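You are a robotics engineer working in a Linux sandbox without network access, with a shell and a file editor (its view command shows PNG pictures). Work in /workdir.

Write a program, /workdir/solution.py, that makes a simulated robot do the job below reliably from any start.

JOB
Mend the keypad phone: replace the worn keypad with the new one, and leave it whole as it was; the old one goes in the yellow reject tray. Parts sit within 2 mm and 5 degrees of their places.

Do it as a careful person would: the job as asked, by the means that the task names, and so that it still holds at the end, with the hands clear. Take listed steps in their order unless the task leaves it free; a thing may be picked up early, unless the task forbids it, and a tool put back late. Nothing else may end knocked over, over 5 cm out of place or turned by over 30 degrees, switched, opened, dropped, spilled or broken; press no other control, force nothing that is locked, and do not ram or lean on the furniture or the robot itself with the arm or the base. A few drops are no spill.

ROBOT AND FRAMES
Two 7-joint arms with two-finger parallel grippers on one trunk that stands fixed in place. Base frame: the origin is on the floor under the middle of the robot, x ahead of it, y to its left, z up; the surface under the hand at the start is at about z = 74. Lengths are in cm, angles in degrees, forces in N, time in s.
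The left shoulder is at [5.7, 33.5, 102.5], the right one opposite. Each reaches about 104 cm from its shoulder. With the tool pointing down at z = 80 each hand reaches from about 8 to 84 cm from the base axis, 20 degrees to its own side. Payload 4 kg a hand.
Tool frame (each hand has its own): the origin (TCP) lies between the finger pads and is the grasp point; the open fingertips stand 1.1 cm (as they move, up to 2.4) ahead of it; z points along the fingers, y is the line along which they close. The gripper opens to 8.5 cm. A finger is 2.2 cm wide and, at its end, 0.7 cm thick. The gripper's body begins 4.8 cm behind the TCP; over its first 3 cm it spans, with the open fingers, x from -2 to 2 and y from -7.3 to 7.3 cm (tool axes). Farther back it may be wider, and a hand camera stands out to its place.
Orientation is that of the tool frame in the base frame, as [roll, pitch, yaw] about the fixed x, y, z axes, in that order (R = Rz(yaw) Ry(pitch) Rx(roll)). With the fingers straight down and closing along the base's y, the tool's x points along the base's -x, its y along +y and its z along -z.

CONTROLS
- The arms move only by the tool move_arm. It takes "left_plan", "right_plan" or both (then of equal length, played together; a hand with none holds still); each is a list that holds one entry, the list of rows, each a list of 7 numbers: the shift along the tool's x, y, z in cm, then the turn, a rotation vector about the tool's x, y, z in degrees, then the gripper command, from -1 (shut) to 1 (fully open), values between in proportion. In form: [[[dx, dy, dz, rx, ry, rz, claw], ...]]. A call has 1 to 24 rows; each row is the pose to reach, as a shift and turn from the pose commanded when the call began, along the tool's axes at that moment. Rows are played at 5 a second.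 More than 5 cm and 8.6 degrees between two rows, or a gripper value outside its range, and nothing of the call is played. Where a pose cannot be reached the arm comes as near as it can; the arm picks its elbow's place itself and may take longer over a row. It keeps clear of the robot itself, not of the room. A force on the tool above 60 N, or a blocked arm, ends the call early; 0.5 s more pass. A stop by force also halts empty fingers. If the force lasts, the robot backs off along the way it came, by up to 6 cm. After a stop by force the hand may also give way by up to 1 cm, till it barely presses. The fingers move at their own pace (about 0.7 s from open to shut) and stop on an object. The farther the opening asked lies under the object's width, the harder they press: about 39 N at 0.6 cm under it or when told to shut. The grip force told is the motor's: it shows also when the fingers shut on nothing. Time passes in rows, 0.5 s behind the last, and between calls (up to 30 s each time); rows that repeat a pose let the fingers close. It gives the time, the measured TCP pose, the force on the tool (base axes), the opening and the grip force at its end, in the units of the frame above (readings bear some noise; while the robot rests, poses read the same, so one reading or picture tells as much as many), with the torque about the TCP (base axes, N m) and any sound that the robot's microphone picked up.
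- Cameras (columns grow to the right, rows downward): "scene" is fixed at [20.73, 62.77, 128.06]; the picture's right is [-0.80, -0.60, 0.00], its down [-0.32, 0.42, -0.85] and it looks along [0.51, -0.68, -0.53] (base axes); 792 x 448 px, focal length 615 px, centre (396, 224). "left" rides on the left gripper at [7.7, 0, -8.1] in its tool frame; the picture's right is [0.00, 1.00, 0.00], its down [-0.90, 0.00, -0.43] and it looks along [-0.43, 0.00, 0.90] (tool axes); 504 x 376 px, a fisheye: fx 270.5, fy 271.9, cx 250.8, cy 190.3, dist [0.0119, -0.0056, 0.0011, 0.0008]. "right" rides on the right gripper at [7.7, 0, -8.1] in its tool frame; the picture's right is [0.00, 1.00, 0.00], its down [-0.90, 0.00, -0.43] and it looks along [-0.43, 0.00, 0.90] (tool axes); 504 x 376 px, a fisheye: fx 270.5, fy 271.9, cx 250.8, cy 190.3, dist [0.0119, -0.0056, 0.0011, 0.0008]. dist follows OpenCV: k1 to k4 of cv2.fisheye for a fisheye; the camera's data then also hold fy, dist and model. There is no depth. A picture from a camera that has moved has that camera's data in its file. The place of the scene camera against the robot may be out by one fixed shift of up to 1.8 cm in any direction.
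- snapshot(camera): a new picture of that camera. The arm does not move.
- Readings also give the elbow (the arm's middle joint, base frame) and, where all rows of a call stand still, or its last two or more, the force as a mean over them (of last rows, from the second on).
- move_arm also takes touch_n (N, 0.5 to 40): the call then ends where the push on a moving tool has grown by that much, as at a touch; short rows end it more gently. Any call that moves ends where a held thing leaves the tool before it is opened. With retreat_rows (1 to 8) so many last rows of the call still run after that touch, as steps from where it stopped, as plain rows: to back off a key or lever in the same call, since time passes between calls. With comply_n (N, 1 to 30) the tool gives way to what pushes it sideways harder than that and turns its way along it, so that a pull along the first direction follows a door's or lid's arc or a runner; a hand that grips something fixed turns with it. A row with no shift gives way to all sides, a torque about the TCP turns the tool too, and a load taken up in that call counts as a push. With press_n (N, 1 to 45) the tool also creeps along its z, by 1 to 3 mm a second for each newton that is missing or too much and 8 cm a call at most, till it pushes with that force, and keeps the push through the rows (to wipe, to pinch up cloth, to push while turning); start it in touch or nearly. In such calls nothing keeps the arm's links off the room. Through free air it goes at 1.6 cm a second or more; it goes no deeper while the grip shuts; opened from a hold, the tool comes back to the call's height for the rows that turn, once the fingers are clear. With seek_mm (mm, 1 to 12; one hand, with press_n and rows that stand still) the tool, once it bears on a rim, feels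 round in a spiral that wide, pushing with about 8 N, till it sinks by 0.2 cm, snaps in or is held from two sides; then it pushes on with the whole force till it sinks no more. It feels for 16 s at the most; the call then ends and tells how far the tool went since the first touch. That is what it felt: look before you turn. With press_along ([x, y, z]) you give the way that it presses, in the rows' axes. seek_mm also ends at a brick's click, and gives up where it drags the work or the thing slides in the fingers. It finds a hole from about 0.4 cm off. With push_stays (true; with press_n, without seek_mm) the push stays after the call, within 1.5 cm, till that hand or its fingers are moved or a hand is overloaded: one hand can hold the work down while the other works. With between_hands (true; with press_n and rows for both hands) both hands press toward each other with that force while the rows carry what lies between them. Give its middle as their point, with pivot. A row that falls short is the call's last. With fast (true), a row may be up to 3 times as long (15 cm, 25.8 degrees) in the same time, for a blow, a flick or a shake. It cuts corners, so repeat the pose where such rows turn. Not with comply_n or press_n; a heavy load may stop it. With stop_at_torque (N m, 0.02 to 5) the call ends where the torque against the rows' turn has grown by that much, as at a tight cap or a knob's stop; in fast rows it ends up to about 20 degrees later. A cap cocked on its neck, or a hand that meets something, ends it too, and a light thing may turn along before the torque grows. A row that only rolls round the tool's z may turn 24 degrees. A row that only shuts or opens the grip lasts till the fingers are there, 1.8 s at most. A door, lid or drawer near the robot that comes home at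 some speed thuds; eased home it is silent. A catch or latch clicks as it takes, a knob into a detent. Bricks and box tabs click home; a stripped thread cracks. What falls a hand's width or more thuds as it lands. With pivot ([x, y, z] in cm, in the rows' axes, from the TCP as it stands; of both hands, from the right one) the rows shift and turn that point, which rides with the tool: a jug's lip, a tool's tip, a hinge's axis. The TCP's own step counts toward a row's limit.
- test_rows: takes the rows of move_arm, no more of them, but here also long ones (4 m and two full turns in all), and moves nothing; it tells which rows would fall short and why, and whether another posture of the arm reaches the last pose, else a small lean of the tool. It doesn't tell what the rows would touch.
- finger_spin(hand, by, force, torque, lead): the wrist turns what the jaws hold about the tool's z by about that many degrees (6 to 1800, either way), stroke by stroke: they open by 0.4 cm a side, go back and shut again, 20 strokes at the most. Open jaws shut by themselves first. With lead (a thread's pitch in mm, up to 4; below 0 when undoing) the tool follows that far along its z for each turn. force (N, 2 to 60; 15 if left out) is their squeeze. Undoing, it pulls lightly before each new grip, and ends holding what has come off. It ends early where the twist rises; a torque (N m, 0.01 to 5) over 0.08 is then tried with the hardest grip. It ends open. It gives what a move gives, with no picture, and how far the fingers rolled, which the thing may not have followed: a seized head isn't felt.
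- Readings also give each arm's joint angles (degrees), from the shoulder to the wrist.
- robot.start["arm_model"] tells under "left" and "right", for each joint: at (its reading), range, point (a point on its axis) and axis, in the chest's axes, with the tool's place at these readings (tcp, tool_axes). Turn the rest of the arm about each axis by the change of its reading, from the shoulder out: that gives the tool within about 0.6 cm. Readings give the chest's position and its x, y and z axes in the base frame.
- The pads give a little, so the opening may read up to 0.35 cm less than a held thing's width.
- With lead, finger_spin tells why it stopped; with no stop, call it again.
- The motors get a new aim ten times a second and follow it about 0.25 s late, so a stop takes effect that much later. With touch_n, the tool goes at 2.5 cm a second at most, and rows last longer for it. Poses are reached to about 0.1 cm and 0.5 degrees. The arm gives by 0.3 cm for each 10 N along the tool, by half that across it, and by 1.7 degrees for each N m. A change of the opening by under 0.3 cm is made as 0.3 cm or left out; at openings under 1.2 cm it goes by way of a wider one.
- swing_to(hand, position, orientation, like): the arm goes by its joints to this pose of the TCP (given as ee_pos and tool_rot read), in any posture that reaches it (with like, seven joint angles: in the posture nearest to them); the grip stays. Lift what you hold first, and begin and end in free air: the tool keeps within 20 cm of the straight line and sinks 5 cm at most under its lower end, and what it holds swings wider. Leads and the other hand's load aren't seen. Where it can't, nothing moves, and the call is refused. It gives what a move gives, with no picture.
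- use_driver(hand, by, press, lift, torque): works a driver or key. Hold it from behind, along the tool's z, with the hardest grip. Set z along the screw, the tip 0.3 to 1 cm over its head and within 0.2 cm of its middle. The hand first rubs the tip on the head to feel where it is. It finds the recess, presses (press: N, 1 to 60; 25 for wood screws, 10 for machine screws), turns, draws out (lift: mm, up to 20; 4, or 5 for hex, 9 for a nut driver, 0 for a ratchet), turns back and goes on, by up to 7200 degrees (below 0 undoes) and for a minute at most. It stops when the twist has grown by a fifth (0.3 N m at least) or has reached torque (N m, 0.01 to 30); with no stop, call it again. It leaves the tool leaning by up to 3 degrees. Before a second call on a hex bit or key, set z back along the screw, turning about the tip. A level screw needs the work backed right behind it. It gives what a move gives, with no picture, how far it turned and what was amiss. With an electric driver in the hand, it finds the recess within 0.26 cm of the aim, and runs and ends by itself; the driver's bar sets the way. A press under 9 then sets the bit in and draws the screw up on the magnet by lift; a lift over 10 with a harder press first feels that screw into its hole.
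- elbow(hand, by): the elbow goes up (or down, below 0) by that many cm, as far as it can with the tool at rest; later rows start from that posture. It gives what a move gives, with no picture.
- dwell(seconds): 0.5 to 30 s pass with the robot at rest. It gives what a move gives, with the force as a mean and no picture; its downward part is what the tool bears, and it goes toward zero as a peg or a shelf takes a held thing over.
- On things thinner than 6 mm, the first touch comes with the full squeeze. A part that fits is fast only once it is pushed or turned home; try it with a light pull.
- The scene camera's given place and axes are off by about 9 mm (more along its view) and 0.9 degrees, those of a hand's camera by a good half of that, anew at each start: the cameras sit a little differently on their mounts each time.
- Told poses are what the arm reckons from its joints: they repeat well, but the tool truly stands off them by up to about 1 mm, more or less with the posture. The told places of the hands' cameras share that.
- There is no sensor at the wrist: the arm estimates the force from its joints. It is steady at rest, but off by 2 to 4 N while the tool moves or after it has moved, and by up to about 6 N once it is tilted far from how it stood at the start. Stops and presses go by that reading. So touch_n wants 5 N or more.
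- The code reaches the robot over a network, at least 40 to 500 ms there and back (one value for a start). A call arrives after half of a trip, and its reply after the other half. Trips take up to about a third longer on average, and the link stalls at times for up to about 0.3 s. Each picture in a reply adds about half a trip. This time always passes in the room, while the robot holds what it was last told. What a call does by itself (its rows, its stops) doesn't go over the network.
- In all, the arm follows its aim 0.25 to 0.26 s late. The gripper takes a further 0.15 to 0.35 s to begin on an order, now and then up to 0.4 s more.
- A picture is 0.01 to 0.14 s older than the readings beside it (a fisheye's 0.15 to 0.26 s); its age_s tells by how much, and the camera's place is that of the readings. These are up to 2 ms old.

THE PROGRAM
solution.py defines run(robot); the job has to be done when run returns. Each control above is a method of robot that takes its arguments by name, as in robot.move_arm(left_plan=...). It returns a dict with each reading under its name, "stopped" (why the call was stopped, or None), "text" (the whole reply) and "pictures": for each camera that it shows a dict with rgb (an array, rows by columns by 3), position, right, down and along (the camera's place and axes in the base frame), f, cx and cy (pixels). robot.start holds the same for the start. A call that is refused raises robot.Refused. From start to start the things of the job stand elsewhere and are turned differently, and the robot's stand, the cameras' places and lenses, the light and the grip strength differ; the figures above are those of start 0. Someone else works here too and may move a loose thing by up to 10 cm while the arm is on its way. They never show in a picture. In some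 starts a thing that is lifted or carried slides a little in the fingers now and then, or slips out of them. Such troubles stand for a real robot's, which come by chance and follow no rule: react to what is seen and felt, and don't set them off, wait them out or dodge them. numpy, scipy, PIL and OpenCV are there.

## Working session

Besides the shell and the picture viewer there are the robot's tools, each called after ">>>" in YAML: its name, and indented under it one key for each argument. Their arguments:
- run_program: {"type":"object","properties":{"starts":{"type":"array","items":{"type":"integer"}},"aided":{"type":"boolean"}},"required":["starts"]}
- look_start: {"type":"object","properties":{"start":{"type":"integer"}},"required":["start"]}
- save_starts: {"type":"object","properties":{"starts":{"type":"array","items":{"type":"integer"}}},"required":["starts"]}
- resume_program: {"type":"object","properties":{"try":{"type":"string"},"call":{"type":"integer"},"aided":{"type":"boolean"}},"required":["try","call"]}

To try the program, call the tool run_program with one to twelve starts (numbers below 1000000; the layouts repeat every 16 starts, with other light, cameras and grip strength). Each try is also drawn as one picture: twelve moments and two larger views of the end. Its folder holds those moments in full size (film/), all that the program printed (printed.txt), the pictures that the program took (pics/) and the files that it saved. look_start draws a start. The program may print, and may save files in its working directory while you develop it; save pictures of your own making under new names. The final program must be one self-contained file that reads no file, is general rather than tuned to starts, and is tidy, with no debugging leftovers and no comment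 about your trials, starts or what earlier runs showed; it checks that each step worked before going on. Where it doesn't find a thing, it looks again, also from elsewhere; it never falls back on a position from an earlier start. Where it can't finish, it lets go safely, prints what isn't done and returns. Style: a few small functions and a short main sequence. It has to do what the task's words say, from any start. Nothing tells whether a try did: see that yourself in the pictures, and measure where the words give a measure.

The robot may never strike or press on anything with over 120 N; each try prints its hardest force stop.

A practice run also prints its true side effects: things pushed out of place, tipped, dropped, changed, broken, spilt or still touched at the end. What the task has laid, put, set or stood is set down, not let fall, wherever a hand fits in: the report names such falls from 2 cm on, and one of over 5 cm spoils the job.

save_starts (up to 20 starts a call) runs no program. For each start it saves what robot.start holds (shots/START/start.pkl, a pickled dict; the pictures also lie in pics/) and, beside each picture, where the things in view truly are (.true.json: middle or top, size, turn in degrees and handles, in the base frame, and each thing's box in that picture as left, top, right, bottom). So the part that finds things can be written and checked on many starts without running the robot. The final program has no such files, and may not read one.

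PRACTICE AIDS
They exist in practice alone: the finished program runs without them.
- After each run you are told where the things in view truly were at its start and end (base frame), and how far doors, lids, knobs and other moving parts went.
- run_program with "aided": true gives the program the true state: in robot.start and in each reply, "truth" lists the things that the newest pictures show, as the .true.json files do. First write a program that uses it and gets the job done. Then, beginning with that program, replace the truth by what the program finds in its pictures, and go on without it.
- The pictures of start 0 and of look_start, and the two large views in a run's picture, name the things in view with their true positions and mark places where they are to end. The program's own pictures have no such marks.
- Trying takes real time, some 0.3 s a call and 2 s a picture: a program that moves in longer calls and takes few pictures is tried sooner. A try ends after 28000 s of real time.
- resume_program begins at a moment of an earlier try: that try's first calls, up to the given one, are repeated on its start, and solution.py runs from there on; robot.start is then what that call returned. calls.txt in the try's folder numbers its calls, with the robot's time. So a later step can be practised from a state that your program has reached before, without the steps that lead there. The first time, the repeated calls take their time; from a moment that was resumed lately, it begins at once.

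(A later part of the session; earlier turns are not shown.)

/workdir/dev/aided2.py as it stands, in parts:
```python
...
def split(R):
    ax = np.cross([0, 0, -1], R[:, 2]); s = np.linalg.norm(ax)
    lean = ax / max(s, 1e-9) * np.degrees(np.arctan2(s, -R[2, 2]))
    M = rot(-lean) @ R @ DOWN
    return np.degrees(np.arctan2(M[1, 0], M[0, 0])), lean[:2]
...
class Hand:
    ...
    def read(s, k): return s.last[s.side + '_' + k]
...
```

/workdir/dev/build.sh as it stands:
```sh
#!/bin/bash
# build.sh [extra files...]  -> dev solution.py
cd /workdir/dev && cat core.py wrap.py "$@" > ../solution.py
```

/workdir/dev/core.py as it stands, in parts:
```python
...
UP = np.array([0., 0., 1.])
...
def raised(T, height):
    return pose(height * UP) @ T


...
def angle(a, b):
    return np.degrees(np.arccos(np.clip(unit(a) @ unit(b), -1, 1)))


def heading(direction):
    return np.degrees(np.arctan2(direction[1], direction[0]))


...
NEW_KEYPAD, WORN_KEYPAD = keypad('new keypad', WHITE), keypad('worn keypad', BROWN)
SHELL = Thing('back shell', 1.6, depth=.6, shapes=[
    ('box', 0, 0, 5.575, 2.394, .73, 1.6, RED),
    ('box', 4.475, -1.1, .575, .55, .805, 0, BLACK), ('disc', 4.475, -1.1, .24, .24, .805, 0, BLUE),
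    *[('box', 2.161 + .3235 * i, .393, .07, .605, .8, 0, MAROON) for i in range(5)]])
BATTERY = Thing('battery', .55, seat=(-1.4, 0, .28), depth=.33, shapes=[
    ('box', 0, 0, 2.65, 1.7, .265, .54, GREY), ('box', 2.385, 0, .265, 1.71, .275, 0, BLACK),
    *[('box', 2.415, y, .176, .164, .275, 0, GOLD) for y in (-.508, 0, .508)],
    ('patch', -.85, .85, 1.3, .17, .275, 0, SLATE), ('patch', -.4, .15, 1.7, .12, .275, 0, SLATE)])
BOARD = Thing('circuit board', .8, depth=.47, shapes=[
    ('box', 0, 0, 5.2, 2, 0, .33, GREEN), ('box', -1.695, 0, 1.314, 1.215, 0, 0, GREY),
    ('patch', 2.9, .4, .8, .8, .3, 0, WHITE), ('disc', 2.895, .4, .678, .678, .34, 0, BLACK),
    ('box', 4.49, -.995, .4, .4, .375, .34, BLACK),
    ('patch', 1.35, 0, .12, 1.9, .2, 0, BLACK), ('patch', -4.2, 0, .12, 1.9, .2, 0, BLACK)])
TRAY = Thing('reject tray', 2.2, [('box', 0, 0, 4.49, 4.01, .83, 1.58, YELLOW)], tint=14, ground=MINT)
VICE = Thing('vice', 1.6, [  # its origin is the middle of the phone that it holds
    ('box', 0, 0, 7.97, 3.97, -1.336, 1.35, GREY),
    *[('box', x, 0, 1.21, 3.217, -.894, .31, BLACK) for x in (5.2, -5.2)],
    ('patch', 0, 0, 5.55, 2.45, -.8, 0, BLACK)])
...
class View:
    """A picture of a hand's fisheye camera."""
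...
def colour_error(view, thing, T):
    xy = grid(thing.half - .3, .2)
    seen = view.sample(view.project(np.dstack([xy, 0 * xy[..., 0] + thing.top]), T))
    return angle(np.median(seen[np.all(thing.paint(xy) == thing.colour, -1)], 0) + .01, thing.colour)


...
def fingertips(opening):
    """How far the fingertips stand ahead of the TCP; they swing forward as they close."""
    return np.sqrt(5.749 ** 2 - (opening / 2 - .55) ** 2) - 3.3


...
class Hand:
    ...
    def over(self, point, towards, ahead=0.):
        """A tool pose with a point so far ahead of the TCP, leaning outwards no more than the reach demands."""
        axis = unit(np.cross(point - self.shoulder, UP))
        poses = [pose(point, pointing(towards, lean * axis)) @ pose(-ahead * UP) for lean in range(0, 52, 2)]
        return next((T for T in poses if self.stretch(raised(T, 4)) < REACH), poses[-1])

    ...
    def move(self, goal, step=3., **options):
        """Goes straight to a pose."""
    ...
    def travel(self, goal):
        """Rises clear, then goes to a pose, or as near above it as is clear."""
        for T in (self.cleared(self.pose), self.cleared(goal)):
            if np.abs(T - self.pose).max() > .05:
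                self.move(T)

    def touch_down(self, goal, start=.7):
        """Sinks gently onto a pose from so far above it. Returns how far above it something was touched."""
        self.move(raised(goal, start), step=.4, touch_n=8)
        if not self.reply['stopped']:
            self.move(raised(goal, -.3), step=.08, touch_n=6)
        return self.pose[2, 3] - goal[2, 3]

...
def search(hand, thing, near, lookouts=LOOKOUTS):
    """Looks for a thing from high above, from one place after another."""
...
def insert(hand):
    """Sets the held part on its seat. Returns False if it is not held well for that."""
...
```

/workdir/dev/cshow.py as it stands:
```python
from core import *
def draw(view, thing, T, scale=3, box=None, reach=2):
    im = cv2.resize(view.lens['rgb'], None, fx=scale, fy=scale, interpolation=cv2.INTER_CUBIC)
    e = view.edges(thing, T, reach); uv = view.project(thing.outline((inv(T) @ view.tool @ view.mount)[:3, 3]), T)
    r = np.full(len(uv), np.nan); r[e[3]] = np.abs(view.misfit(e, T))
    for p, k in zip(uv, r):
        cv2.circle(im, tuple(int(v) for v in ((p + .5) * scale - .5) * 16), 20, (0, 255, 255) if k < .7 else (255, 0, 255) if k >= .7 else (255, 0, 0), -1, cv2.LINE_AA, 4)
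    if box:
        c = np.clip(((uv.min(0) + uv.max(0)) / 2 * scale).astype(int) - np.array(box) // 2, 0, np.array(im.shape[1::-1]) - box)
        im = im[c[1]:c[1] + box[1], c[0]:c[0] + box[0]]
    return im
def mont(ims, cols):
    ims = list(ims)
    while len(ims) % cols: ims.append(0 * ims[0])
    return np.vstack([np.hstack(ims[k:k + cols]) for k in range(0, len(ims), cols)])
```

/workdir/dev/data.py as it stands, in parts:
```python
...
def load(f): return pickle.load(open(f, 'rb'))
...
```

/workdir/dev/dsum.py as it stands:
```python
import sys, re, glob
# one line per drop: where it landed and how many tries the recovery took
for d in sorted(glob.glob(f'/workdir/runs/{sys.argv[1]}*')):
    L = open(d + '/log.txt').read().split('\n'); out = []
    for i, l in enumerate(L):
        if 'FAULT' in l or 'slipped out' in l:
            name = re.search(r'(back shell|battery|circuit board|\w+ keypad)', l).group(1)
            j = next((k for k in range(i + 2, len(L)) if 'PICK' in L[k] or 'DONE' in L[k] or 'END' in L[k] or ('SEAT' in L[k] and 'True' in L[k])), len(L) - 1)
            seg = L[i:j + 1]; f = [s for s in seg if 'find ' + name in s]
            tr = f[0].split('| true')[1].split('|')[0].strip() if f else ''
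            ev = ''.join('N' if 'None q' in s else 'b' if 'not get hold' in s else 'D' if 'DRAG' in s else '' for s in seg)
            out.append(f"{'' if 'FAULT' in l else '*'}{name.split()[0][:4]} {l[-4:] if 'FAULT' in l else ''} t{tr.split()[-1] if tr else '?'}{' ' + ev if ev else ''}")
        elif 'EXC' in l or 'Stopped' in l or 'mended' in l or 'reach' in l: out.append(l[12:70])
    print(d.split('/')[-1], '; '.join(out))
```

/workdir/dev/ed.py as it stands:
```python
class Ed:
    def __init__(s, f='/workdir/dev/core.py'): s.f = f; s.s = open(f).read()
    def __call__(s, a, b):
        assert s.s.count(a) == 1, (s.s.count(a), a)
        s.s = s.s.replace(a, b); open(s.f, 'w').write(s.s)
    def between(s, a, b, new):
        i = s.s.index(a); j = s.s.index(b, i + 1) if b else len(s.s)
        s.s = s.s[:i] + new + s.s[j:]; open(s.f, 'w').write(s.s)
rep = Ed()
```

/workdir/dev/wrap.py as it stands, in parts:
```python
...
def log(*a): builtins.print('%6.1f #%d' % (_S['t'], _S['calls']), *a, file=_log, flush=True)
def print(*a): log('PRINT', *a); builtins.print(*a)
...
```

```bash
cd /workdir/dev && cat > /tmp/p.py <<'EOF'
import sys; sys.path.insert(0, '/workdir/dev')
from ed import rep
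rep('''    tool = hand.over(phone[:3, 3] + SHELL.corners[0, 2] * UP, heading(phone[:, 0]), fingertips(0))
    hand.travel(tool)
    hand.touch_down(raised(tool, -1), start=2.5)
''', '''    hand.travel(hand.over(phone[:3, 3], heading(phone[:, 0]), fingertips(0)))
    hand.move(raised(hand.pose, -4), step=.08, touch_n=6)
''')
EOF
python3 /tmp/p.py
cat > margins.py <<'EOF'
import sys, glob, pickle, re, numpy as np
sys.path.insert(0, '/workdir/dev')
import core; from core import *
T = {t.name: t for t in (NEW_KEYPAD, WORN_KEYPAD, SHELL, BATTERY, BOARD, TRAY, VICE)}
res = {}
for d in sorted(sum([glob.glob(f'/workdir/runs/{p}*') for p in sys.argv[1:]], [])):
    try: P = pickle.load(open(d + '/pics.pkl', 'rb'))
    except Exception as e: print(d, e); continue
    for p in P:
        for kind, name, a, r, mount in p['jobs']:
            if r is None or angle(r[:3, 2], UP) > 10: continue
            v = View(p['pic'], p['tool'], mount, p['w'])
            res.setdefault((name, kind), {}).setdefault(d.split('start')[-1], []).append(colour_error(v, T[name], r))
for k, by in sorted(res.items()):
    med = sorted((round(float(np.median(v)), 1), s) for s, v in by.items())
    print(k, 'tint', T[k[0]].tint, 'n', len(by), 'median of medians', med[len(med) // 2][0], 'worst medians', med[-4:], 'max', round(max(max(v) for v in by.values()), 1))
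EOF
python3 margins.py 022 023 024 025 026 027 028 2>&1 | cut -c1-220; grep -h calibrated ../runs/02[2-8]*/log.txt | sed 's/.*\] \[\(.*\)\] yaw.*/\1/' | awk '{print $3}' | sort -n | tr '\n' ' '
```

```text
('back shell', 'find') tint 28 n 36 median of medians 2.1 worst medians [(2.9, '50'), (3.0, '54'), (3.3, '40'), (3.5, '56')] max 16.2
('back shell', 'track') tint 28 n 36 median of medians 4.2 worst medians [(7.5, '63'), (7.6, '48'), (7.9, '53'), (8.7, '59')] max 24.9
('battery', 'find') tint 28 n 36 median of medians 1.0 worst medians [(2.8, '40'), (2.9, '4'), (3.3, '14'), (3.4, '48')] max 3.8
('battery', 'track') tint 28 n 34 median of medians 1.2 worst medians [(2.8, '43'), (3.3, '40'), (3.3, '8'), (4.1, '50')] max 5.0
('circuit board', 'find') tint 28 n 35 median of medians 2.8 worst medians [(5.6, '55'), (6.0, '39'), (6.4, '54'), (11.1, '48')] max 19.4
('circuit board', 'track') tint 28 n 35 median of medians 4.5 worst medians [(10.2, '39'), (10.3, '59'), (11.1, '63'), (13.9, '48')] max 16.5
('new keypad', 'find') tint 11 n 36 median of medians 0.9 worst medians [(2.6, '59'), (3.0, '14'), (3.1, '40'), (3.3, '48')] max 4.1
('new keypad', 'track') tint 11 n 34 median of medians 1.5 worst medians [(3.1, '34'), (3.3, '8'), (4.2, '48'), (6.1, '40')] max 6.1
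('reject tray', 'find') tint 14 n 36 median of medians 4.0 worst medians [(4.8, '47'), (5.0, '39'), (5.2, '40'), (5.2, '50')] max 5.7
('reject tray', 'track') tint 14 n 34 median of medians 3.8 worst medians [(5.8, '38'), (5.9, '40'), (5.9, '50'), (6.1, '14')] max 6.3
('vice', 'find') tint 28 n 34 median of medians 2.0 worst medians [(3.2, '55'), (3.3, '42'), (4.6, '4'), (4.8, '14')] max 20.6
('worn keypad', 'find') tint 11 n 35 median of medians 1.8 worst medians [(5.2, '33'), (5.8, '54'), (6.1, '4'), (6.2, '13')] max 6.7
('worn keypad', 'track') tint 11 n 14 median of medians 4.2 worst medians [(5.8, '58'), (6.0, '55'), (9.3, '38'), (10.7, '34')] max 10.7
77.5 77.53 77.57 77.58 77.58 77.58 77.59 77.59 77.6 77.6 77.6 77.6 77.61 77.61 77.61 77.61 77.61 77.61 77.61 77.62 77.62 77.62 77.62 77.62 77.62 77.62 77.62 77.62 77.62 77.63 77.63 77.63 77.63 77.63 77.63 77.63 77.63 77.63 77.64 77.64 77.64 77.64 77.64 77.64 77.64 77.64 77.65 77.65 77.65 77.66 77.66 77.66 77.68 77.68 77.69 77.7 77.7 77.71 
```

```bash
cd /workdir/dev && ./build.sh && cat > marg2.py <<'EOF'
import sys, glob, re, numpy as np
q = {}; seat = {}; gaps = {}
for d in sorted(sum([glob.glob(f'/workdir/runs/{p}*') for p in sys.argv[1:]], [])):
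    s = d.split('start')[-1]; L = open(d + '/log.txt').read().split('\n'); ev = []
    for i, l in enumerate(L):
        m = re.search(r'(find|track) ([a-z ]+?) (None|\[).* q ([\d.]+) \| true (.*) \| pic (\d+)', l)
        if m:
            if m[3] == 'None': ev.append(f'N:{m[1]} {m[2]} q{m[4]} p{m[6]}' + ('' if m[5] == 'None' else ' t' + m[5].split()[-1]))
            else: q.setdefault((m[2], m[1]), []).append((float(m[4]), s + ':' + m[6]))
        m = re.search(r'SEAT ([a-z ]+?) (True|False) \[(.*?)\] \[(.*?)\]', l)
        if m:
            e, r = np.array(m[3].split(), float), np.array(m[4].split(), float)
            if m[2] == 'True': seat.setdefault(m[1], []).append([np.hypot(*e[:2]), e[2], np.linalg.norm(r)])
            else: ev.append(f'SEAT {m[1]} {e} {r}')
        if 'PRINT' in l and 'mended' not in l: ev.append(l.split('PRINT ')[1].replace('Starting over: the ', '')[:60])
        if 'EXC' in l or 'reach' in l or 'first touch' in l: ev.append(l[:14] + ('seek' if 'first touch' in l else l[14:60]))
        if 'calibrated' in l: ev.append('z' + l.split('] yaw')[0].split()[-1])
    print(s, '; '.join(ev))
for k, v in sorted(q.items()): print(k, len(v), 'median', np.median([a for a, _ in v]), sorted(v)[:3])
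for k, v in seat.items(): print(k, 'seat xy,z,rot max', np.max(v, 0).round(2), 'mean', np.mean(v, 0).round(2))
EOF
```

```text
(no output)
```

>>> run_program:
  starts: [100,200,201,202,203,204,205,206,207,208,209,210]
  aided: true

```text
start 100: the program ran to its end; ended at 422 s after 224 calls; force stops 0; side effects: none; picture: runs/031_start100/film.png
truly, at the start (base frame, cm): new keypad middle [59.5, 11.5, 75.7], turned -90.0 degrees; front shell middle [60.5, -3.5, 77.0], turned -90.0 degrees; back shell middle [60.5, -3.5, 77.6], turned -90.0 degrees; tray top [69.0, -22.5, 75.0], turned -90.0 degrees; phone vice middle [60.5, -4.7, 75.7], turned -90.0 degrees; green job board middle [63.5, -3.5, 74.6], turned -90.0 degrees; yellow reject tray middle [69.0, -22.5, 75.7], turned -90.0 degrees
truly, at the end (base frame, cm): new keypad middle [60.5, -0.6, 76.8], turned -90.0 degrees; front shell middle [60.5, -3.5, 77.0], turned -90.0 degrees; back shell middle [60.5, -3.5, 77.6], turned -90.0 degrees; worn keypad middle [68.7, -22.7, 75.4], turned 8.0 degrees; tray top [69.0, -22.5, 75.0], turned -90.0 degrees; yellow reject tray middle [69.0, -22.5, 75.7], turned -90.0 degrees; keypad leaflet middle [87.1, -7.2, 87.3], turned -92.0 degrees; phone vice middle [60.5, -4.7, 75.7], turned -90.0 degrees; green job board middle [63.5, -3.5, 74.6], turned -90.0 degrees; microfibre cloth middle [38.3, 61.2, 75.8], its own corners [[35.5, 64.6, 74.1], [31.1, 54.6, 74.1], [36.4, 54.7, 74.1], [49.2, 68.7, 74.1]], 35% lying open
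Starting over: the worn keypad slipped out.
Starting over: the worn keypad slipped out.
The phone is mended.

start 200: the program ran to its end; ended at 417 s after 213 calls; force stops 0; side effects: none; picture: runs/031_start200/film.png
truly, at the start (base frame, cm): new keypad middle [64.5, 6.5, 75.7], turned -90.0 degrees; front shell middle [65.5, -8.5, 77.0], turned -90.0 degrees; back shell middle [65.5, -8.5, 77.6], turned -90.0 degrees; tray top [74.0, -27.5, 75.0], turned -90.0 degrees; phone vice middle [65.5, -9.7, 75.7], turned -90.0 degrees; yellow reject tray middle [74.0, -27.5, 75.7], turned -90.0 degrees; green job board middle [68.5, -8.5, 74.6], turned -90.0 degrees
truly, at the end (base frame, cm): new keypad middle [65.6, -5.6, 76.8], turned -90.0 degrees; front shell middle [65.5, -8.5, 77.0], turned -90.0 degrees; back shell middle [65.5, -8.5, 77.6], turned -90.0 degrees; worn keypad middle [74.1, -27.5, 75.4], turned 5.0 degrees; tray top [74.0, -27.5, 75.0], turned -90.0 degrees; yellow reject tray middle [74.0, -27.5, 75.7], turned -90.0 degrees; phone vice middle [65.5, -9.7, 75.7], turned -90.0 degrees; green job board middle [68.5, -8.5, 74.6], turned -90.0 degrees; keypad leaflet middle [93.4, -7.9, 87.3], turned -89.0 degrees; microfibre cloth middle [43.3, 56.2, 75.8], its own corners [[40.5, 59.6, 74.1], [36.1, 49.6, 74.1], [41.4, 49.8, 74.1], [54.2, 63.7, 74.1]], 35% lying open
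The phone is mended.

start 201: the program ran to its end; ended at 423 s after 222 calls; force stops 0; side effects: none; picture: runs/031_start201/film.png
truly, at the start (base frame, cm): new keypad middle [64.5, 21.5, 75.7], turned -90.0 degrees; front shell middle [65.5, 6.5, 77.0], turned -90.0 degrees; back shell middle [65.5, 6.5, 77.6], turned -90.0 degrees; tray top [74.0, -12.5, 75.0], turned -90.0 degrees; phone vice middle [65.5, 5.3, 75.7], turned -90.0 degrees; green job board middle [68.5, 6.5, 74.6], turned -90.0 degrees
truly, at the end (base frame, cm): front shell middle [65.5, 6.5, 77.0], turned -90.0 degrees; back shell middle [65.5, 6.5, 77.6], turned -90.0 degrees; worn keypad middle [74.3, -12.6, 75.4], turned -34.0 degrees; tray top [74.0, -12.5, 75.0], turned -90.0 degrees; yellow reject tray middle [74.0, -12.5, 75.7], turned -90.0 degrees; phone vice middle [65.5, 5.3, 75.7], turned -90.0 degrees; green job board middle [68.5, 6.5, 74.6], turned -90.0 degrees; keypad leaflet middle [93.5, 10.7, 87.3], turned -93.0 degrees
Starting over: the worn keypad slipped out.
The phone is mended.

start 202: the program ran to its end; ended at 422 s after 202 calls; force stops 0; side effects: none; picture: runs/031_start202/film.png
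truly, at the start (base frame, cm): new keypad middle [64.5, 16.5, 75.7], turned -90.0 degrees; front shell middle [65.5, 1.5, 77.0], turned -90.0 degrees; back shell middle [65.5, 1.5, 77.6], turned -90.0 degrees; tray top [74.0, -17.5, 75.0], turned -90.0 degrees; phone vice middle [65.5, 0.3, 75.7], turned -90.0 degrees; yellow reject tray middle [74.0, -17.5, 75.7], turned -90.0 degrees; green job board middle [68.5, 1.5, 74.6], turned -90.0 degrees
truly, at the end (base frame, cm): front shell middle [65.5, 1.5, 77.0], turned -90.0 degrees; back shell middle [65.5, 1.5, 77.6], turned -90.0 degrees; worn keypad middle [74.2, -17.8, 75.4], turned -37.0 degrees; tray top [74.0, -17.5, 75.0], turned -90.0 degrees; yellow reject tray middle [74.0, -17.5, 75.7], turned -90.0 degrees; phone vice middle [65.5, 0.3, 75.7], turned -90.0 degrees; green job board middle [68.5, 1.5, 74.6], turned -90.0 degrees; keypad leaflet middle [92.7, 10.6, 87.3], turned -85.0 degrees
The phone is mended.

start 203: the program ran to its end; ended at 444 s after 238 calls; force stops 0; side effects: none; picture: runs/031_start203/film.png
truly, at the start (base frame, cm): new keypad middle [69.5, 21.5, 75.7], turned -90.0 degrees; front shell middle [70.5, 6.5, 77.0], turned -90.0 degrees; back shell middle [70.5, 6.5, 77.6], turned -90.0 degrees; tray top [79.0, -12.5, 75.0], turned -90.0 degrees; yellow reject tray middle [79.0, -12.5, 75.7], turned -90.0 degrees; phone vice middle [70.5, 5.3, 75.7], turned -90.0 degrees; green job board middle [73.5, 6.5, 74.6], turned -90.0 degrees
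truly, at the end (base frame, cm): front shell middle [70.5, 6.5, 77.0], turned -90.0 degrees; back shell middle [70.5, 6.5, 77.6], turned -90.0 degrees; worn keypad middle [79.1, -12.7, 75.4], turned -32.0 degrees; tray top [79.0, -12.5, 75.0], turned -90.0 degrees; yellow reject tray middle [79.0, -12.5, 75.7], turned -90.0 degrees; keypad leaflet middle [96.5, 0.7, 87.3], turned -91.0 degrees; phone vice middle [70.5, 5.3, 75.7], turned -90.0 degrees; green job board middle [73.5, 6.5, 74.6], turned -90.0 degrees
Starting over: the worn keypad slipped out.
The phone is mended.

start 204: the program ran to its end; ended at 420 s after 217 calls; force stops 0; side effects: none; picture: runs/031_start204/film.png
truly, at the start (base frame, cm): new keypad middle [64.5, 16.5, 75.7], turned -90.0 degrees; front shell middle [65.5, 1.5, 77.0], turned -90.0 degrees; back shell middle [65.5, 1.5, 77.6], turned -90.0 degrees; tray top [74.0, -17.5, 75.0], turned -90.0 degrees; phone vice middle [65.5, 0.3, 75.7], turned -90.0 degrees; green job board middle [68.5, 1.5, 74.6], turned -90.0 degrees
truly, at the end (base frame, cm): front shell middle [65.5, 1.5, 77.0], turned -90.0 degrees; back shell middle [65.5, 1.5, 77.6], turned -90.0 degrees; worn keypad middle [74.4, -17.7, 75.4], turned -37.0 degrees; tray top [74.0, -17.5, 75.0], turned -90.0 degrees; yellow reject tray middle [74.0, -17.5, 75.7], turned -90.0 degrees; keypad leaflet middle [93.1, -4.5, 87.3], turned -86.0 degrees; phone vice middle [65.5, 0.3, 75.7], turned -90.0 degrees; green job board middle [68.5, 1.5, 74.6], turned -90.0 degrees
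Starting over: the battery slipped out.
The phone is mended.

start 205: the program ran to its end; ended at 472 s after 257 calls; force stops 0; side effects: none; picture: runs/031_start205/film.png
truly, at the start (base frame, cm): new keypad middle [69.5, 11.5, 75.7], turned -90.0 degrees; front shell middle [70.5, -3.5, 77.0], turned -90.0 degrees; back shell middle [70.5, -3.5, 77.6], turned -90.0 degrees; tray top [79.0, -22.5, 75.0], turned -90.0 degrees; phone vice middle [70.5, -4.7, 75.7], turned -90.0 degrees; yellow reject tray middle [79.0, -22.5, 75.7], turned -90.0 degrees
truly, at the end (base frame, cm): new keypad middle [70.5, -0.6, 76.8], turned -90.0 degrees; front shell middle [70.5, -3.5, 77.0], turned -90.0 degrees; back shell middle [70.5, -3.5, 77.6], turned -90.0 degrees; worn keypad middle [79.5, -22.4, 75.4], turned 8.0 degrees; tray top [79.0, -22.5, 75.0], turned -90.0 degrees; yellow reject tray middle [79.0, -22.5, 75.7], turned -90.0 degrees; phone vice middle [70.5, -4.7, 75.7], turned -90.0 degrees; green job board middle [73.5, -3.5, 74.6], turned -90.0 degrees; keypad leaflet middle [98.3, 1.7, 87.3], turned -94.0 degrees; microfibre cloth middle [48.3, 61.2, 75.8], its own corners [[45.5, 64.6, 74.1], [41.1, 54.6, 74.1], [46.4, 54.8, 74.1], [59.2, 68.7, 74.1]], 35% lying open
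Starting over: the new keypad slipped out.
Starting over: the new keypad slipped out.
The phone is mended.

start 206: the program ran to its end; ended at 364 s after 199 calls; force stops 0; side effects: none; picture: runs/031_start206/film.png
truly, at the start (base frame, cm): new keypad middle [64.5, 16.5, 75.7], turned -90.0 degrees; front shell middle [65.5, 1.5, 77.0], turned -90.0 degrees; back shell middle [65.5, 1.5, 77.6], turned -90.0 degrees; tray top [74.0, -17.5, 75.0], turned -90.0 degrees; phone vice middle [65.5, 0.3, 75.7], turned -90.0 degrees; yellow reject tray middle [74.0, -17.5, 75.7], turned -90.0 degrees; green job board middle [68.5, 1.5, 74.6], turned -90.0 degrees
truly, at the end (base frame, cm): front shell middle [65.5, 1.5, 77.0], turned -90.0 degrees; back shell middle [65.5, 1.5, 77.6], turned -90.0 degrees; worn keypad middle [74.3, -17.6, 75.4], turned -38.0 degrees; tray top [74.0, -17.5, 75.0], turned -90.0 degrees; yellow reject tray middle [74.0, -17.5, 75.7], turned -90.0 degrees; keypad leaflet middle [92.9, -7.7, 87.3], turned -84.0 degrees; phone vice middle [65.5, 0.3, 75.7], turned -90.0 degrees; green job board middle [68.5, 1.5, 74.6], turned -90.0 degrees
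Starting over: the circuit board slipped out.
The phone is mended.

start 207: the program ran to its end; ended at 423 s after 201 calls; force stops 0; side effects: none; picture: runs/031_start207/film.png
truly, at the start (base frame, cm): new keypad middle [69.5, 26.5, 75.7], turned -90.0 degrees; front shell middle [70.5, 11.5, 77.0], turned -90.0 degrees; back shell middle [70.5, 11.5, 77.6], turned -90.0 degrees; tray top [79.0, -7.5, 75.0], turned -90.0 degrees; yellow reject tray middle [79.0, -7.5, 75.7], turned -90.0 degrees; phone vice middle [70.5, 10.3, 75.7], turned -90.0 degrees; green job board middle [73.5, 11.5, 74.6], turned -90.0 degrees
truly, at the end (base frame, cm): front shell middle [70.5, 11.5, 77.0], turned -90.0 degrees; back shell middle [70.5, 11.5, 77.6], turned -90.0 degrees; worn keypad middle [79.3, -7.6, 75.4], turned -28.0 degrees; tray top [79.0, -7.5, 75.0], turned -90.0 degrees; yellow reject tray middle [79.0, -7.5, 75.7], turned -90.0 degrees; phone vice middle [70.5, 10.3, 75.7], turned -90.0 degrees; green job board middle [73.5, 11.5, 74.6], turned -90.0 degrees; keypad leaflet middle [96.9, 17.2, 87.3], turned -88.0 degrees
The phone is mended.

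start 208: the program ran to its end; ended at 390 s after 203 calls; force stops 0; side effects: none; picture: runs/031_start208/film.png
truly, at the start (base frame, cm): new keypad middle [59.5, 26.5, 75.7], turned -90.0 degrees; front shell middle [60.5, 11.5, 77.0], turned -90.0 degrees; back shell middle [60.5, 11.5, 77.6], turned -90.0 degrees; tray top [69.0, -7.5, 75.0], turned -90.0 degrees; phone vice middle [60.5, 10.3, 75.7], turned -90.0 degrees; green job board middle [63.5, 11.5, 74.6], turned -90.0 degrees; yellow reject tray middle [69.0, -7.5, 75.7], turned -90.0 degrees
truly, at the end (base frame, cm): front shell middle [60.5, 11.5, 77.0], turned -90.0 degrees; back shell middle [60.5, 11.5, 77.6], turned -90.0 degrees; worn keypad middle [69.1, -7.6, 75.4], turned -33.0 degrees; tray top [69.0, -7.5, 75.0], turned -90.0 degrees; yellow reject tray middle [69.0, -7.5, 75.7], turned -90.0 degrees; phone vice middle [60.5, 10.3, 75.7], turned -90.0 degrees; green job board middle [63.5, 11.5, 74.6], turned -90.0 degrees; keypad leaflet middle [87.7, 13.2, 87.3], turned -88.0 degrees
The phone is mended.

start 209: the program ran to its end; ended at 470 s after 226 calls; force stops 0; side effects: none; picture: runs/031_start209/film.png
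truly, at the start (base frame, cm): new keypad middle [69.5, 11.5, 75.7], turned -90.0 degrees; front shell middle [70.5, -3.5, 77.0], turned -90.0 degrees; back shell middle [70.5, -3.5, 77.6], turned -90.0 degrees; tray top [79.0, -22.5, 75.0], turned -90.0 degrees; phone vice middle [70.5, -4.7, 75.7], turned -90.0 degrees; green job board middle [73.5, -3.5, 74.6], turned -90.0 degrees; yellow reject tray middle [79.0, -22.5, 75.7], turned -90.0 degrees
truly, at the end (base frame, cm): new keypad middle [70.5, -0.6, 76.8], turned -90.0 degrees; front shell middle [70.5, -3.5, 77.0], turned -90.0 degrees; back shell middle [70.5, -3.5, 77.6], turned -90.0 degrees; worn keypad middle [79.2, -22.5, 75.4], turned 8.0 degrees; tray top [79.0, -22.5, 75.0], turned -90.0 degrees; yellow reject tray middle [79.0, -22.5, 75.7], turned -90.0 degrees; phone vice middle [70.5, -4.7, 75.7], turned -90.0 degrees; green job board middle [73.5, -3.5, 74.6], turned -90.0 degrees; keypad leaflet middle [95.9, 0.1, 87.3], turned -90.0 degrees; microfibre cloth middle [48.3, 61.2, 75.8], its own corners [[45.5, 64.6, 74.1], [41.1, 54.6, 74.1], [46.4, 54.8, 74.1], [59.2, 68.7, 74.1]], 35% lying open
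Starting over: the new keypad slipped out.
The phone is mended.

start 210: the program ran to its end; ended at 503 s after 243 calls; force stops 0; side effects: none; picture: runs/031_start210/film.png
truly, at the start (base frame, cm): new keypad middle [59.5, 11.5, 75.7], turned -90.0 degrees; front shell middle [60.5, -3.5, 77.0], turned -90.0 degrees; back shell middle [60.5, -3.5, 77.6], turned -90.0 degrees; tray top [69.0, -22.5, 75.0], turned -90.0 degrees; phone vice middle [60.5, -4.7, 75.7], turned -90.0 degrees; yellow reject tray middle [69.0, -22.5, 75.7], turned -90.0 degrees; green job board middle [63.5, -3.5, 74.6], turned -90.0 degrees
truly, at the end (base frame, cm): new keypad middle [60.5, -0.6, 76.8], turned -90.0 degrees; front shell middle [60.5, -3.5, 77.0], turned -90.0 degrees; back shell middle [60.5, -3.5, 77.6], turned -90.0 degrees; worn keypad middle [69.1, -22.4, 75.4], turned -80.0 degrees; tray top [69.0, -22.5, 75.0], turned -90.0 degrees; yellow reject tray middle [69.0, -22.5, 75.7], turned -90.0 degrees; phone vice middle [60.5, -4.7, 75.7], turned -90.0 degrees; green job board middle [63.5, -3.5, 74.6], turned -90.0 degrees; keypad leaflet middle [88.7, -2.3, 87.3], turned -89.0 degrees
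Starting over: the worn keypad slipped out.
The phone is mended.
```

```bash
cd /workdir; python3 dev/marg2.py 031 | cut -c1-330; python3 dev/dsum.py 031 | cut -c1-100
```

```text
100 z77.68; worn keypad slipped out.; worn keypad slipped out.; N:find vice q0.51 p27 t0
200 N:find back shell q0.59 p0 t0; z77.62
201 z77.6; worn keypad slipped out.
202 z77.63
203 z77.68; worn keypad slipped out.;  281.7 #136   seek; N:find vice q0.52 p31 t0; SEAT new keypad [-0.23  0.1   0.01] [-0.   -0.   -0.23];  442.2 #237    !! ['left hand out of reach, approached as fa
204 z77.7; battery slipped out.
205 z77.57; new keypad slipped out.; new keypad slipped out.; SEAT circuit board [ 0.21 -0.03  0.18] [ 0.67 -2.23  0.05]
206 N:track back shell q0.41 p5 t0; z77.6; circuit board slipped out.
207 z77.62;  392.6 #185   seek
208 N:track back shell q0.46 p5 t0; z77.6
209 z77.53; new keypad slipped out.;  439.3 #209   seek
210 z77.49; worn keypad slipped out.;  441.5 #206   seek; SEAT back shell [0.33 0.1  0.36] [-0.05  3.98 -1.47]
('back shell', 'find') 74 median 0.99 [(0.66, '207:0'), (0.67, '200:1'), (0.71, '203:0')]
('back shell', 'track') 95 median 0.95 [(0.47, '210:5'), (0.54, '200:5'), (0.58, '209:4')]
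('battery', 'find') 50 median 0.95 [(0.86, '205:46'), (0.87, '200:40'), (0.89, '200:14')]
('battery', 'track') 24 median 0.76 [(0.66, '204:16'), (0.71, '202:37'), (0.72, '202:14')]
('circuit board', 'find') 50 median 0.93 [(0.85, '100:16'), (0.85, '203:42'), (0.87, '200:17')]
('circuit board', 'track') 24 median 0.87 [(0.72, '205:39'), (0.83, '100:17'), (0.83, '202:17')]
('new keypad', 'find') 42 median 0.98 [(0.93, '200:9'), (0.95, '200:30'), (0.95, '201:29')]
('new keypad', 'track') 14 median 0.915 [(0.88, '205:34'), (0.89, '205:28'), (0.9, '203:30')]
('reject tray', 'find') 52 median 0.88 [(0.62, '100:9'), (0.65, '209:9'), (0.67, '202:9')]
('reject tray', 'track') 12 median 0.77 [(0.69, '202:21'), (0.69, '205:22'), (0.75, '204:23')]
('vice', 'find') 104 median 0.98 [(0.74, '203:46'), (0.74, '209:46'), (0.75, '100:47')]
('worn keypad', 'find') 43 median 0.96 [(0.86, '209:49'), (0.89, '208:46'), (0.9, '100:25')]
('worn keypad', 'track') 11 median 0.9 [(0.86, '210:24'), (0.88, '205:23'), (0.89, '200:23')]
new keypad seat xy,z,rot max [0.11 0.03 0.55] mean [ 0.07 -0.02  0.17]
circuit board seat xy,z,rot max [0.09 0.07 0.23] mean [0.04 0.03 0.08]
battery seat xy,z,rot max [0.08 0.11 0.4 ] mean [0.04 0.01 0.16]
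back shell seat xy,z,rot max [0.07 0.19 0.73] mean [0.04 0.15 0.21]
031_start100 *worn  t5; *worn  t0; PRINT The phone is mended.
031_start200 PRINT The phone is mended.
031_start201 *worn  t0; PRINT The phone is mended.
031_start202 PRINT The phone is mended.
031_start203 *worn  t0; PRINT The phone is mended.;    !! ['left hand out of reach, approached as fa
031_start204 *batt  t11; PRINT The phone is mended.
031_start205 *new  t0; *new  t16; PRINT The phone is mended.
031_start206 *circ  t0; PRINT The phone is mended.
031_start207 PRINT The phone is mended.
031_start208 PRINT The phone is mended.
031_start209 *new  t10; PRINT The phone is mended.
031_start210 *worn  t18; PRINT The phone is mended.
```

```bash
cd /workdir; f() { grep -B$3 -A$4 -m1 "$2" runs/031_start$1/log.txt | cut -c1-190; echo; }; f 203 "SEAT new keypad False" 14 12; f 205 "SEAT circuit board False" 9 10; f 210 "SEAT back shell False" 11 10; f 100 "find vice None" 3 5;  f 203 "out of reach" 6 1
```

```text
 243.7 #122    find vice [70.53  6.48 77.68] yaw -89.5 tilt 0.0 q 0.96 | true [70.5, 5.3, 75.7] -90.0 0 | pic 28
 246.2 #124    find new keypad [69.59 21.66 75.68] yaw -89.5 tilt 0.0 q 0.97 | true [69.5, 21.5, 75.7] -90.0 0 | pic 29
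 254.6 #128    grip 3.0 -> 3.84 35.8 [1.5, 0.3, -0.7] z 77.80
 256.3 #129 PICK new keypad w 3.84 hold [-0.01  0.    2.12] [ 0.   -0.1  -0.39] stretch 64.6
 259.0 #132    track new keypad [70.58  9.34 79.05] yaw -89.1 tilt 0.3 q 0.90 | true [70.5, 9.2, 79.1] -89.0 0 | pic 30
 259.0 #132    hold new keypad True [ 0.03  0.05 -0.02] [-0.   -0.   -0.12] w 3.84
 264.5 #135    touch_down gap 0.36 xy err [ 0.03 -0.01] [0.8, 1.9, 1.1] lean 0 stretch 68.6 stopped
 281.7 #136    !! ['the left tool went since the first touch: [0.0, 0.17, -0.2]']
 283.6 #137    grip 4.64 -> 4.72 0.1 [1.0, -0.1, -0.7] z 79.14
 283.6 #137    release at [70.49  9.53 79.14]
 286.1 #140    find vice None q 0.52 | true [70.5, 5.3, 75.7] -90.0 0 | pic 31
 289.9 #142    find vice [70.48  6.58 77.68] yaw -89.4 tilt 0.0 q 0.95 | true [70.5, 5.3, 75.7] -90.0 0 | pic 32
 294.3 #144    find vice [70.56  6.56 77.68] yaw -89.7 tilt 0.0 q 0.96 | true [70.5, 5.3, 75.7] -90.0 0 | pic 33
 295.9 #146    find new keypad [70.64  9.67 76.87] yaw -89.9 tilt 0.0 q 0.99 | true [70.5, 9.4, 76.8] -90.0 0 | pic 34
 295.9 #146 SEAT new keypad False [-0.23  0.1   0.01] [-0.   -0.   -0.23]
 303.8 #150    grip 3.0 -> 3.84 36.0 [-0.1, 0.7, 2.3] z 79.14
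 305.6 #151 PICK new keypad w 3.84 hold [-0.01  0.    2.27] [-0.   0.3 -0.4] stretch 68.8
 307.5 #154    track new keypad [70.62  9.26 79.01] yaw -89.9 tilt 0.0 q 0.93 | true [70.5, 9.2, 79.0] -90.0 0 | pic 35
 307.5 #154    hold new keypad True [ 0.2   0.05 -0.07] [-0.    0.    0.01] w 3.84
 313.8 #157    touch_down gap -0.05 xy err [-0.03  0.02] [0.2, 3.4, 2.8] lean 0 stretch 68.6 free
 315.7 #158    grip 4.64 -> 4.72 0.1 [1.0, 1.6, -1.0] z 79.15
 315.7 #158    release at [70.46  9.65 79.15]
 318.1 #161    find vice [70.58  6.48 77.68] yaw -89.6 tilt 0.0 q 0.99 | true [70.5, 5.3, 75.7] -90.0 0 | pic 36
 319.8 #163    find new keypad [70.55  9.44 76.88] yaw -89.6 tilt 0.0 q 1.00 | true [70.5, 9.4, 76.8] -90.0 0 | pic 37
 319.8 #163 SEAT new keypad True [-0.09 -0.    0.01] [-0.   -0.    0.01]
 322.6 #165    find vice [70.56  6.53 77.68] yaw -89.6 tilt 0.0 q 0.98 | true [70.5, 5.3, 75.7] -90.0 0 | pic 38
 326.5 #167    find circuit board [55.54  6.39 74.46] yaw 0.9 tilt 0.0 q 0.94 | true [55.5, 6.4, 74.4] 0.0 0 | pic 39

 338.0 #172    grip 3.0 -> 4.0 37.4 [0.1, -0.6, 3.0] z 76.24
 339.8 #173 PICK circuit board w 4.0 hold [-0.03  0.    1.89] [ 0.1  -0.2   0.25] stretch 58.4
 347.0 #178    track circuit board [70.42 -3.52 79.08] yaw -89.9 tilt 0.1 q 0.72 | true [70.4, -3.6, 79.2] -90.0 0 | pic 39
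 347.0 #178    hold circuit board True [-0.1  -0.01 -0.06] [ 0.  -0.   0.1] w 4.0
 353.2 #181    touch_down gap 0.19 xy err [ 0.01 -0.05] [0.3, 0.4, 1.7] lean 0 stretch 71.8 stopped
 354.7 #182    grip 4.8 -> 4.88 0.0 [0.5, 0.4, 1.1] z 79.72
 354.7 #182    release at [70.46 -3.79 79.72]
 356.6 #185    find vice [70.49 -3.57 77.57] yaw -90.1 tilt 0.0 q 0.95 | true [70.5, -4.7, 75.7] -90.0 0 | pic 40
 358.3 #187    find circuit board [70.46 -3.78 77.75] yaw -90.1 tilt 2.3 q 0.91 | true [70.5, -3.7, 77.8] -90.0 2 | pic 41
 358.3 #187 SEAT circuit board False [ 0.21 -0.03  0.18] [ 0.67 -2.23  0.05]
 365.4 #191    grip 3.0 -> 4.0 38.8 [0.2, -0.6, 1.8] z 79.54
 367.2 #192 PICK circuit board w 4.0 hold [0.01 0.   1.79] [-0.13  2.43  0.02] stretch 71.4
 370.2 #196    track circuit board [70.51 -3.48 79.01] yaw -90.1 tilt 0.4 q 0.88 | true [70.5, -3.5, 79.1] -90.0 1 | pic 42
 370.2 #196    hold circuit board True [-0.04 -0.02 -0.05] [-0.    0.   -0.12] w 4.0
 376.6 #199    touch_down gap 0.03 xy err [0.03 0.  ] [-0.9, -1.4, 6.7] lean 2 stretch 71.2 free
 378.5 #200    grip 4.8 -> 4.88 0.1 [1.1, -0.9, 2.0] z 79.43
 378.5 #200    release at [70.53 -3.67 79.43]
 380.9 #203    find vice [70.49 -3.53 77.57] yaw -90.0 tilt 0.0 q 0.96 | true [70.5, -4.7, 75.7] -90.0 0 | pic 43
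 380.9 #204    find circuit board [70.53 -3.54 77.56] yaw -90.0 tilt 0.0 q 0.93 | true [70.5, -3.5, 77.6] -90.0 0 | pic 44
 380.9 #204 SEAT circuit board True [ 0.01  0.04 -0.01] [ 0.    0.   -0.03]

 399.0 #193    find back shell [ 45.45 -19.51  74.79] yaw 0.2 tilt 0.0 q 0.96 | true [45.6, -19.5, 74.8] 0.0 0 | pic 43
 409.5 #197    grip 3.79 -> 4.8 39.3 [0.1, 0.6, 1.2] z 76.40
 411.4 #198 PICK back shell w 4.8 hold [0.02 0.   1.61] [ 0.1  -0.2   0.05] stretch 42.5
 418.7 #202    track back shell [60.34 -3.13 78.47] yaw -89.7 tilt 0.5 q 0.62 | true [60.5, -3.4, 78.7] -90.0 0 | pic 44
 418.7 #202    hold back shell True [-0.38  0.   -0.98] [-0.    0.    0.15] w 4.8
 424.1 #205    touch_down gap 0.67 xy err [ 0.04 -0.03] [1.0, -2.1, 2.3] lean 0 stretch 62.9 stopped
 441.5 #206    !! ['the right tool went since the first touch: [-0.05, -0.1, -0.36]']
 443.7 #207    grip 5.6 -> 5.61 0.0 [-0.4, -0.9, 1.1] z 80.40
 443.7 #207    release at [60.52 -4.   80.4 ]
 446.1 #210    find vice [60.39 -3.53 77.49] yaw -90.0 tilt 0.0 q 0.77 | true [60.5, -4.7, 75.7] -90.0 0 | pic 45
 448.2 #212    find back shell [60.49 -3.85 77.85] yaw -91.5 tilt 4.0 q 1.00 | true [60.6, -3.8, 78.0] -91.0 4 | pic 46
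 448.2 #212 SEAT back shell False [0.33 0.1  0.36] [-0.05  3.98 -1.47]
 456.7 #216    grip 3.79 -> 4.8 38.8 [0.5, 0.6, 2.3] z 79.39
 458.6 #217 PICK back shell w 4.8 hold [0.04 0.   1.54] [-0.52 -3.88 -0.4 ] stretch 62.8
 463.6 #222    track back shell [60.36 -3.58 79.57] yaw -89.9 tilt 0.2 q 0.92 | true [60.5, -3.6, 79.7] -90.0 0 | pic 47
 463.6 #222    hold back shell True [ 0.01 -0.    0.01] [-0.    0.   -0.13] w 4.8
 470.9 #225    touch_down gap 0.12 xy err [0.   0.06] [1.4, -0.6, 3.9] lean 4 stretch 63.6 stopped
 472.7 #226    grip 5.6 -> 5.61 0.0 [1.8, -0.6, 2.8] z 79.15
 472.7 #226    release at [60.38 -3.32 79.15]
 475.2 #229    find vice [60.41 -3.54 77.49] yaw -90.0 tilt 0.0 q 0.81 | true [60.5, -4.7, 75.7] -90.0 0 | pic 48
 477.1 #231    find back shell [60.41 -3.5  77.6 ] yaw -89.8 tilt 0.0 q 0.96 | true [60.5, -3.4, 77.7] -90.0 0 | pic 49
 477.1 #231 SEAT back shell True [-0.04 -0.    0.11] [-0.   -0.    0.19]

 232.6 #116    find worn keypad [ 68.65 -22.75  75.23] yaw 8.2 tilt 0.0 q 0.90 | true [68.7, -22.7, 75.4] 8.0 0 | pic 25
 235.1 #118    find worn keypad [ 68.69 -22.8   75.25] yaw 8.3 tilt 0.0 q 0.90 | true [68.7, -22.7, 75.4] 8.0 0 | pic 26
 235.1 #118 DONE worn keypad
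 240.2 #120    find vice None q 0.51 | true [60.5, -4.7, 75.7] -90.0 0 | pic 27
 249.3 #123    find vice [60.49 -3.55 77.68] yaw -90.2 tilt 0.0 q 0.97 | true [60.5, -4.7, 75.7] -90.0 0 | pic 28
 259.1 #126    find vice [60.63 -3.53 77.68] yaw -90.0 tilt 0.0 q 0.88 | true [60.5, -4.7, 75.7] -90.0 0 | pic 29
 261.6 #128    find new keypad [59.62 11.53 75.82] yaw -90.1 tilt 0.0 q 0.97 | true [59.5, 11.5, 75.7] -90.0 0 | pic 30
 270.8 #132    grip 3.0 -> 3.84 41.5 [-0.6, 0.1, 3.5] z 78.04
 272.5 #133 PICK new keypad w 3.84 hold [-0.01  0.    2.22] [-0.3  -0.2   0.14] stretch 70.4

 423.4 #228 SEAT back shell True [-0.05  0.02  0.16] [ 0.2  -0.67  0.21]
 433.3 #231    !! ['heard: snap']
 436.8 #234    find reject tray [ 79.06 -12.43  76.13] yaw -89.6 tilt 0.0 q 0.88 | true [79.0, -12.5, 75.7] -90.0 0 | pic 53
 440.0 #236    find worn keypad [ 79.03 -12.72  75.19] yaw -31.6 tilt 0.0 q 0.96 | true [79.1, -12.7, 75.4] -32.0 0 | pic 54
 440.0 #236 DONE worn keypad
 440.0 #236 PRINT The phone is mended.
 442.2 #237    !! ['left hand out of reach, approached as far as the arm can: row 3 (row 3: joint 4 at its end (1 is at the shoulder); short by 1.8 cm and 0.0 degrees)']
 443.6 #238 joints left [ -65.9  -47.6  -99.9    1.2   26.5   44.7 -137.9] [134.9  83.6  81.2  98.1  66.   98.4 143.3]
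```

```bash
cd /workdir; grep -h "joints" runs/031*/log.txt | cut -c13-150 | awk 'NR<=24'; cat dev/pv.py | head -30
```

```text
joints left [ -66.2   13.1 -103.5   57.1    6.5   81.4  118.1] [  9.8  59.2 -29.3  98.3  53.9 101.7 151.2]
joints right [ -66.    35.9 -100.5   24.7    0.2   32.2 -140.2] [ 39.7  72.7   0.1 111.4  53.9  91.8 142.6]
joints left [ -66.1   24.5 -104.    57.3   10.9   76.3  118. ] [ 14.8  59.3 -26.2  98.4  54.2 101.9 147.6]
joints right [ -66.    40.8 -100.4   22.7    4.4   38.1 -135.4] [ 33.1  73.5  -4.6 104.5  52.9  91.9 143. ]
joints left [ -65.9   21.  -100.4    5.4   10.    38.7 -140.3] [ 32.2  79.8 -19.8 103.3  58.4  94.1 158.9]
joints right [ -66.2   42.1 -104.    86.7   41.8   91.6  142.8] [ -65.9   47.4 -100.3   98.6   46.4  101.6  147.7]
joints left [ -65.9   26.4 -100.3   11.8   17.    42.6 -145.4] [ 33.9  78.8 -26.7 100.3  62.2  95.5 150.1]
joints right [ -65.8   42.1 -103.5   86.2   41.8   92.   143. ] [ -65.2   47.4 -100.2   98.2   46.3  102.   147.8]
joints left [ -65.9  -47.6  -99.9    1.2   26.5   44.7 -137.9] [134.9  83.6  81.2  98.1  66.   98.4 143.3]
joints right [ -66.1   42.1 -103.6   86.3   41.7   91.7  143. ] [ -65.6   47.3 -100.2   98.4   46.3  101.8  147.9]
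joints left [ -66.2   28.1 -100.5   10.6   19.1   42.6 -143.9] [ 33.8  79.8 -24.2 100.   62.4  95.8 147.9]
joints right [ -65.7   42.1 -103.4   86.    41.8   92.1  142.8] [ -65.1   47.4 -100.1   98.1   46.3  102.1  147.7]
joints left [ -66.1   20.5 -104.    56.8   11.4   79.6  118.2] [  9.9  59.3 -33.9  98.5  54.1 101.6 147.6]
joints right [ -65.9   33.5 -100.4   11.3  -24.1   36.4 -135.1] [ 40.3  77.3  23.  107.5  46.3  92.5 142.9]
joints left [ -65.8   22.5 -100.2   12.3   12.9   42.2 -143.9] [ 33.6  80.1 -24.1 100.4  62.3  95.5 157.4]
joints right [ -65.8   42.  -103.5   86.1   41.6   91.9  142.9] [ -65.2   47.3 -100.    98.2   46.2  102.   147.8]
joints left [ -65.9   39.3 -100.4   14.6   24.1   46.  -135.4] [ 25.1  79.8 -26.5  98.4  64.5  96.8 150. ]
joints right [ -65.9   42.  -103.1   86.2   41.4   91.6  143.1] [-65.4  47.1 -99.7  98.1  45.9 101.7 147.9]
joints left [ -65.9   21.9 -100.9   14.3    8.    30.1 -134.6] [ 29.1  77.7  -9.3 115.1  57.5  92.1 156.4]
joints right [ -66.    42.3 -103.8   86.3   41.7   91.9  142.9] [ -65.5   47.5 -100.3   98.3   46.3  101.9  147.7]
joints left [ -66.    28.4 -104.1   57.2   16.4   75.1  118.4] [  9.9  59.  -35.1  98.5  53.2 102.1 148.1]
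joints right [ -65.8   34.  -100.6   14.1  -20.5   40.4 -135.2] [ 38.9  76.7  19.8 100.7  46.5  93.1 142.8]
joints left [ -66.3   30.4 -103.5   57.3   19.4   78.9  118.5] [ 10.   58.8 -39.7  98.5  52.9 101.6 148.1]
joints right [ -65.8   37.4 -100.8   20.6    5.    34.1 -139.7] [ 37.5  75.7  -5.4 111.4  54.   99.9 142.2]
import sys, pickle, cv2, numpy as np
from cshow import *
from data import save
# usage: pv.py name run:pic run:pic ...
ims = []
for a in sys.argv[2:]:
    r, k = a.split(':'); P = pickle.load(open(f'/workdir/runs/{r}/pics.pkl', 'rb'))[int(k)]
    im = P['pic']['rgb'].copy(); v = View(P['pic'], P['tool'], P['mount'], P['w'])
    things = {t.name: t for t in (SHELL, BATTERY, BOARD, NEW_KEYPAD, WORN_KEYPAD, TRAY, VICE)}
    for kind, name, args, T, mount in P['jobs']:
        if T is not None:
            for p in v.project(things[name].points, T)[::2]: cv2.circle(im, tuple((p * 16).astype(int)), 6, (0, 255, 255), -1, cv2.LINE_AA, 4)
    cv2.putText(im, a, (4, 14), 0, .5, (255, 255, 0), 1); ims.append(im)
save(sys.argv[1], mont(ims, 3))
```

```bash
cd /workdir/dev; python3 pv.py vn 031_start100:27 031_start203:31 031_start200:0 031_start206:5 2>&1 | tail -3 || true
```

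```text
(no output)
```

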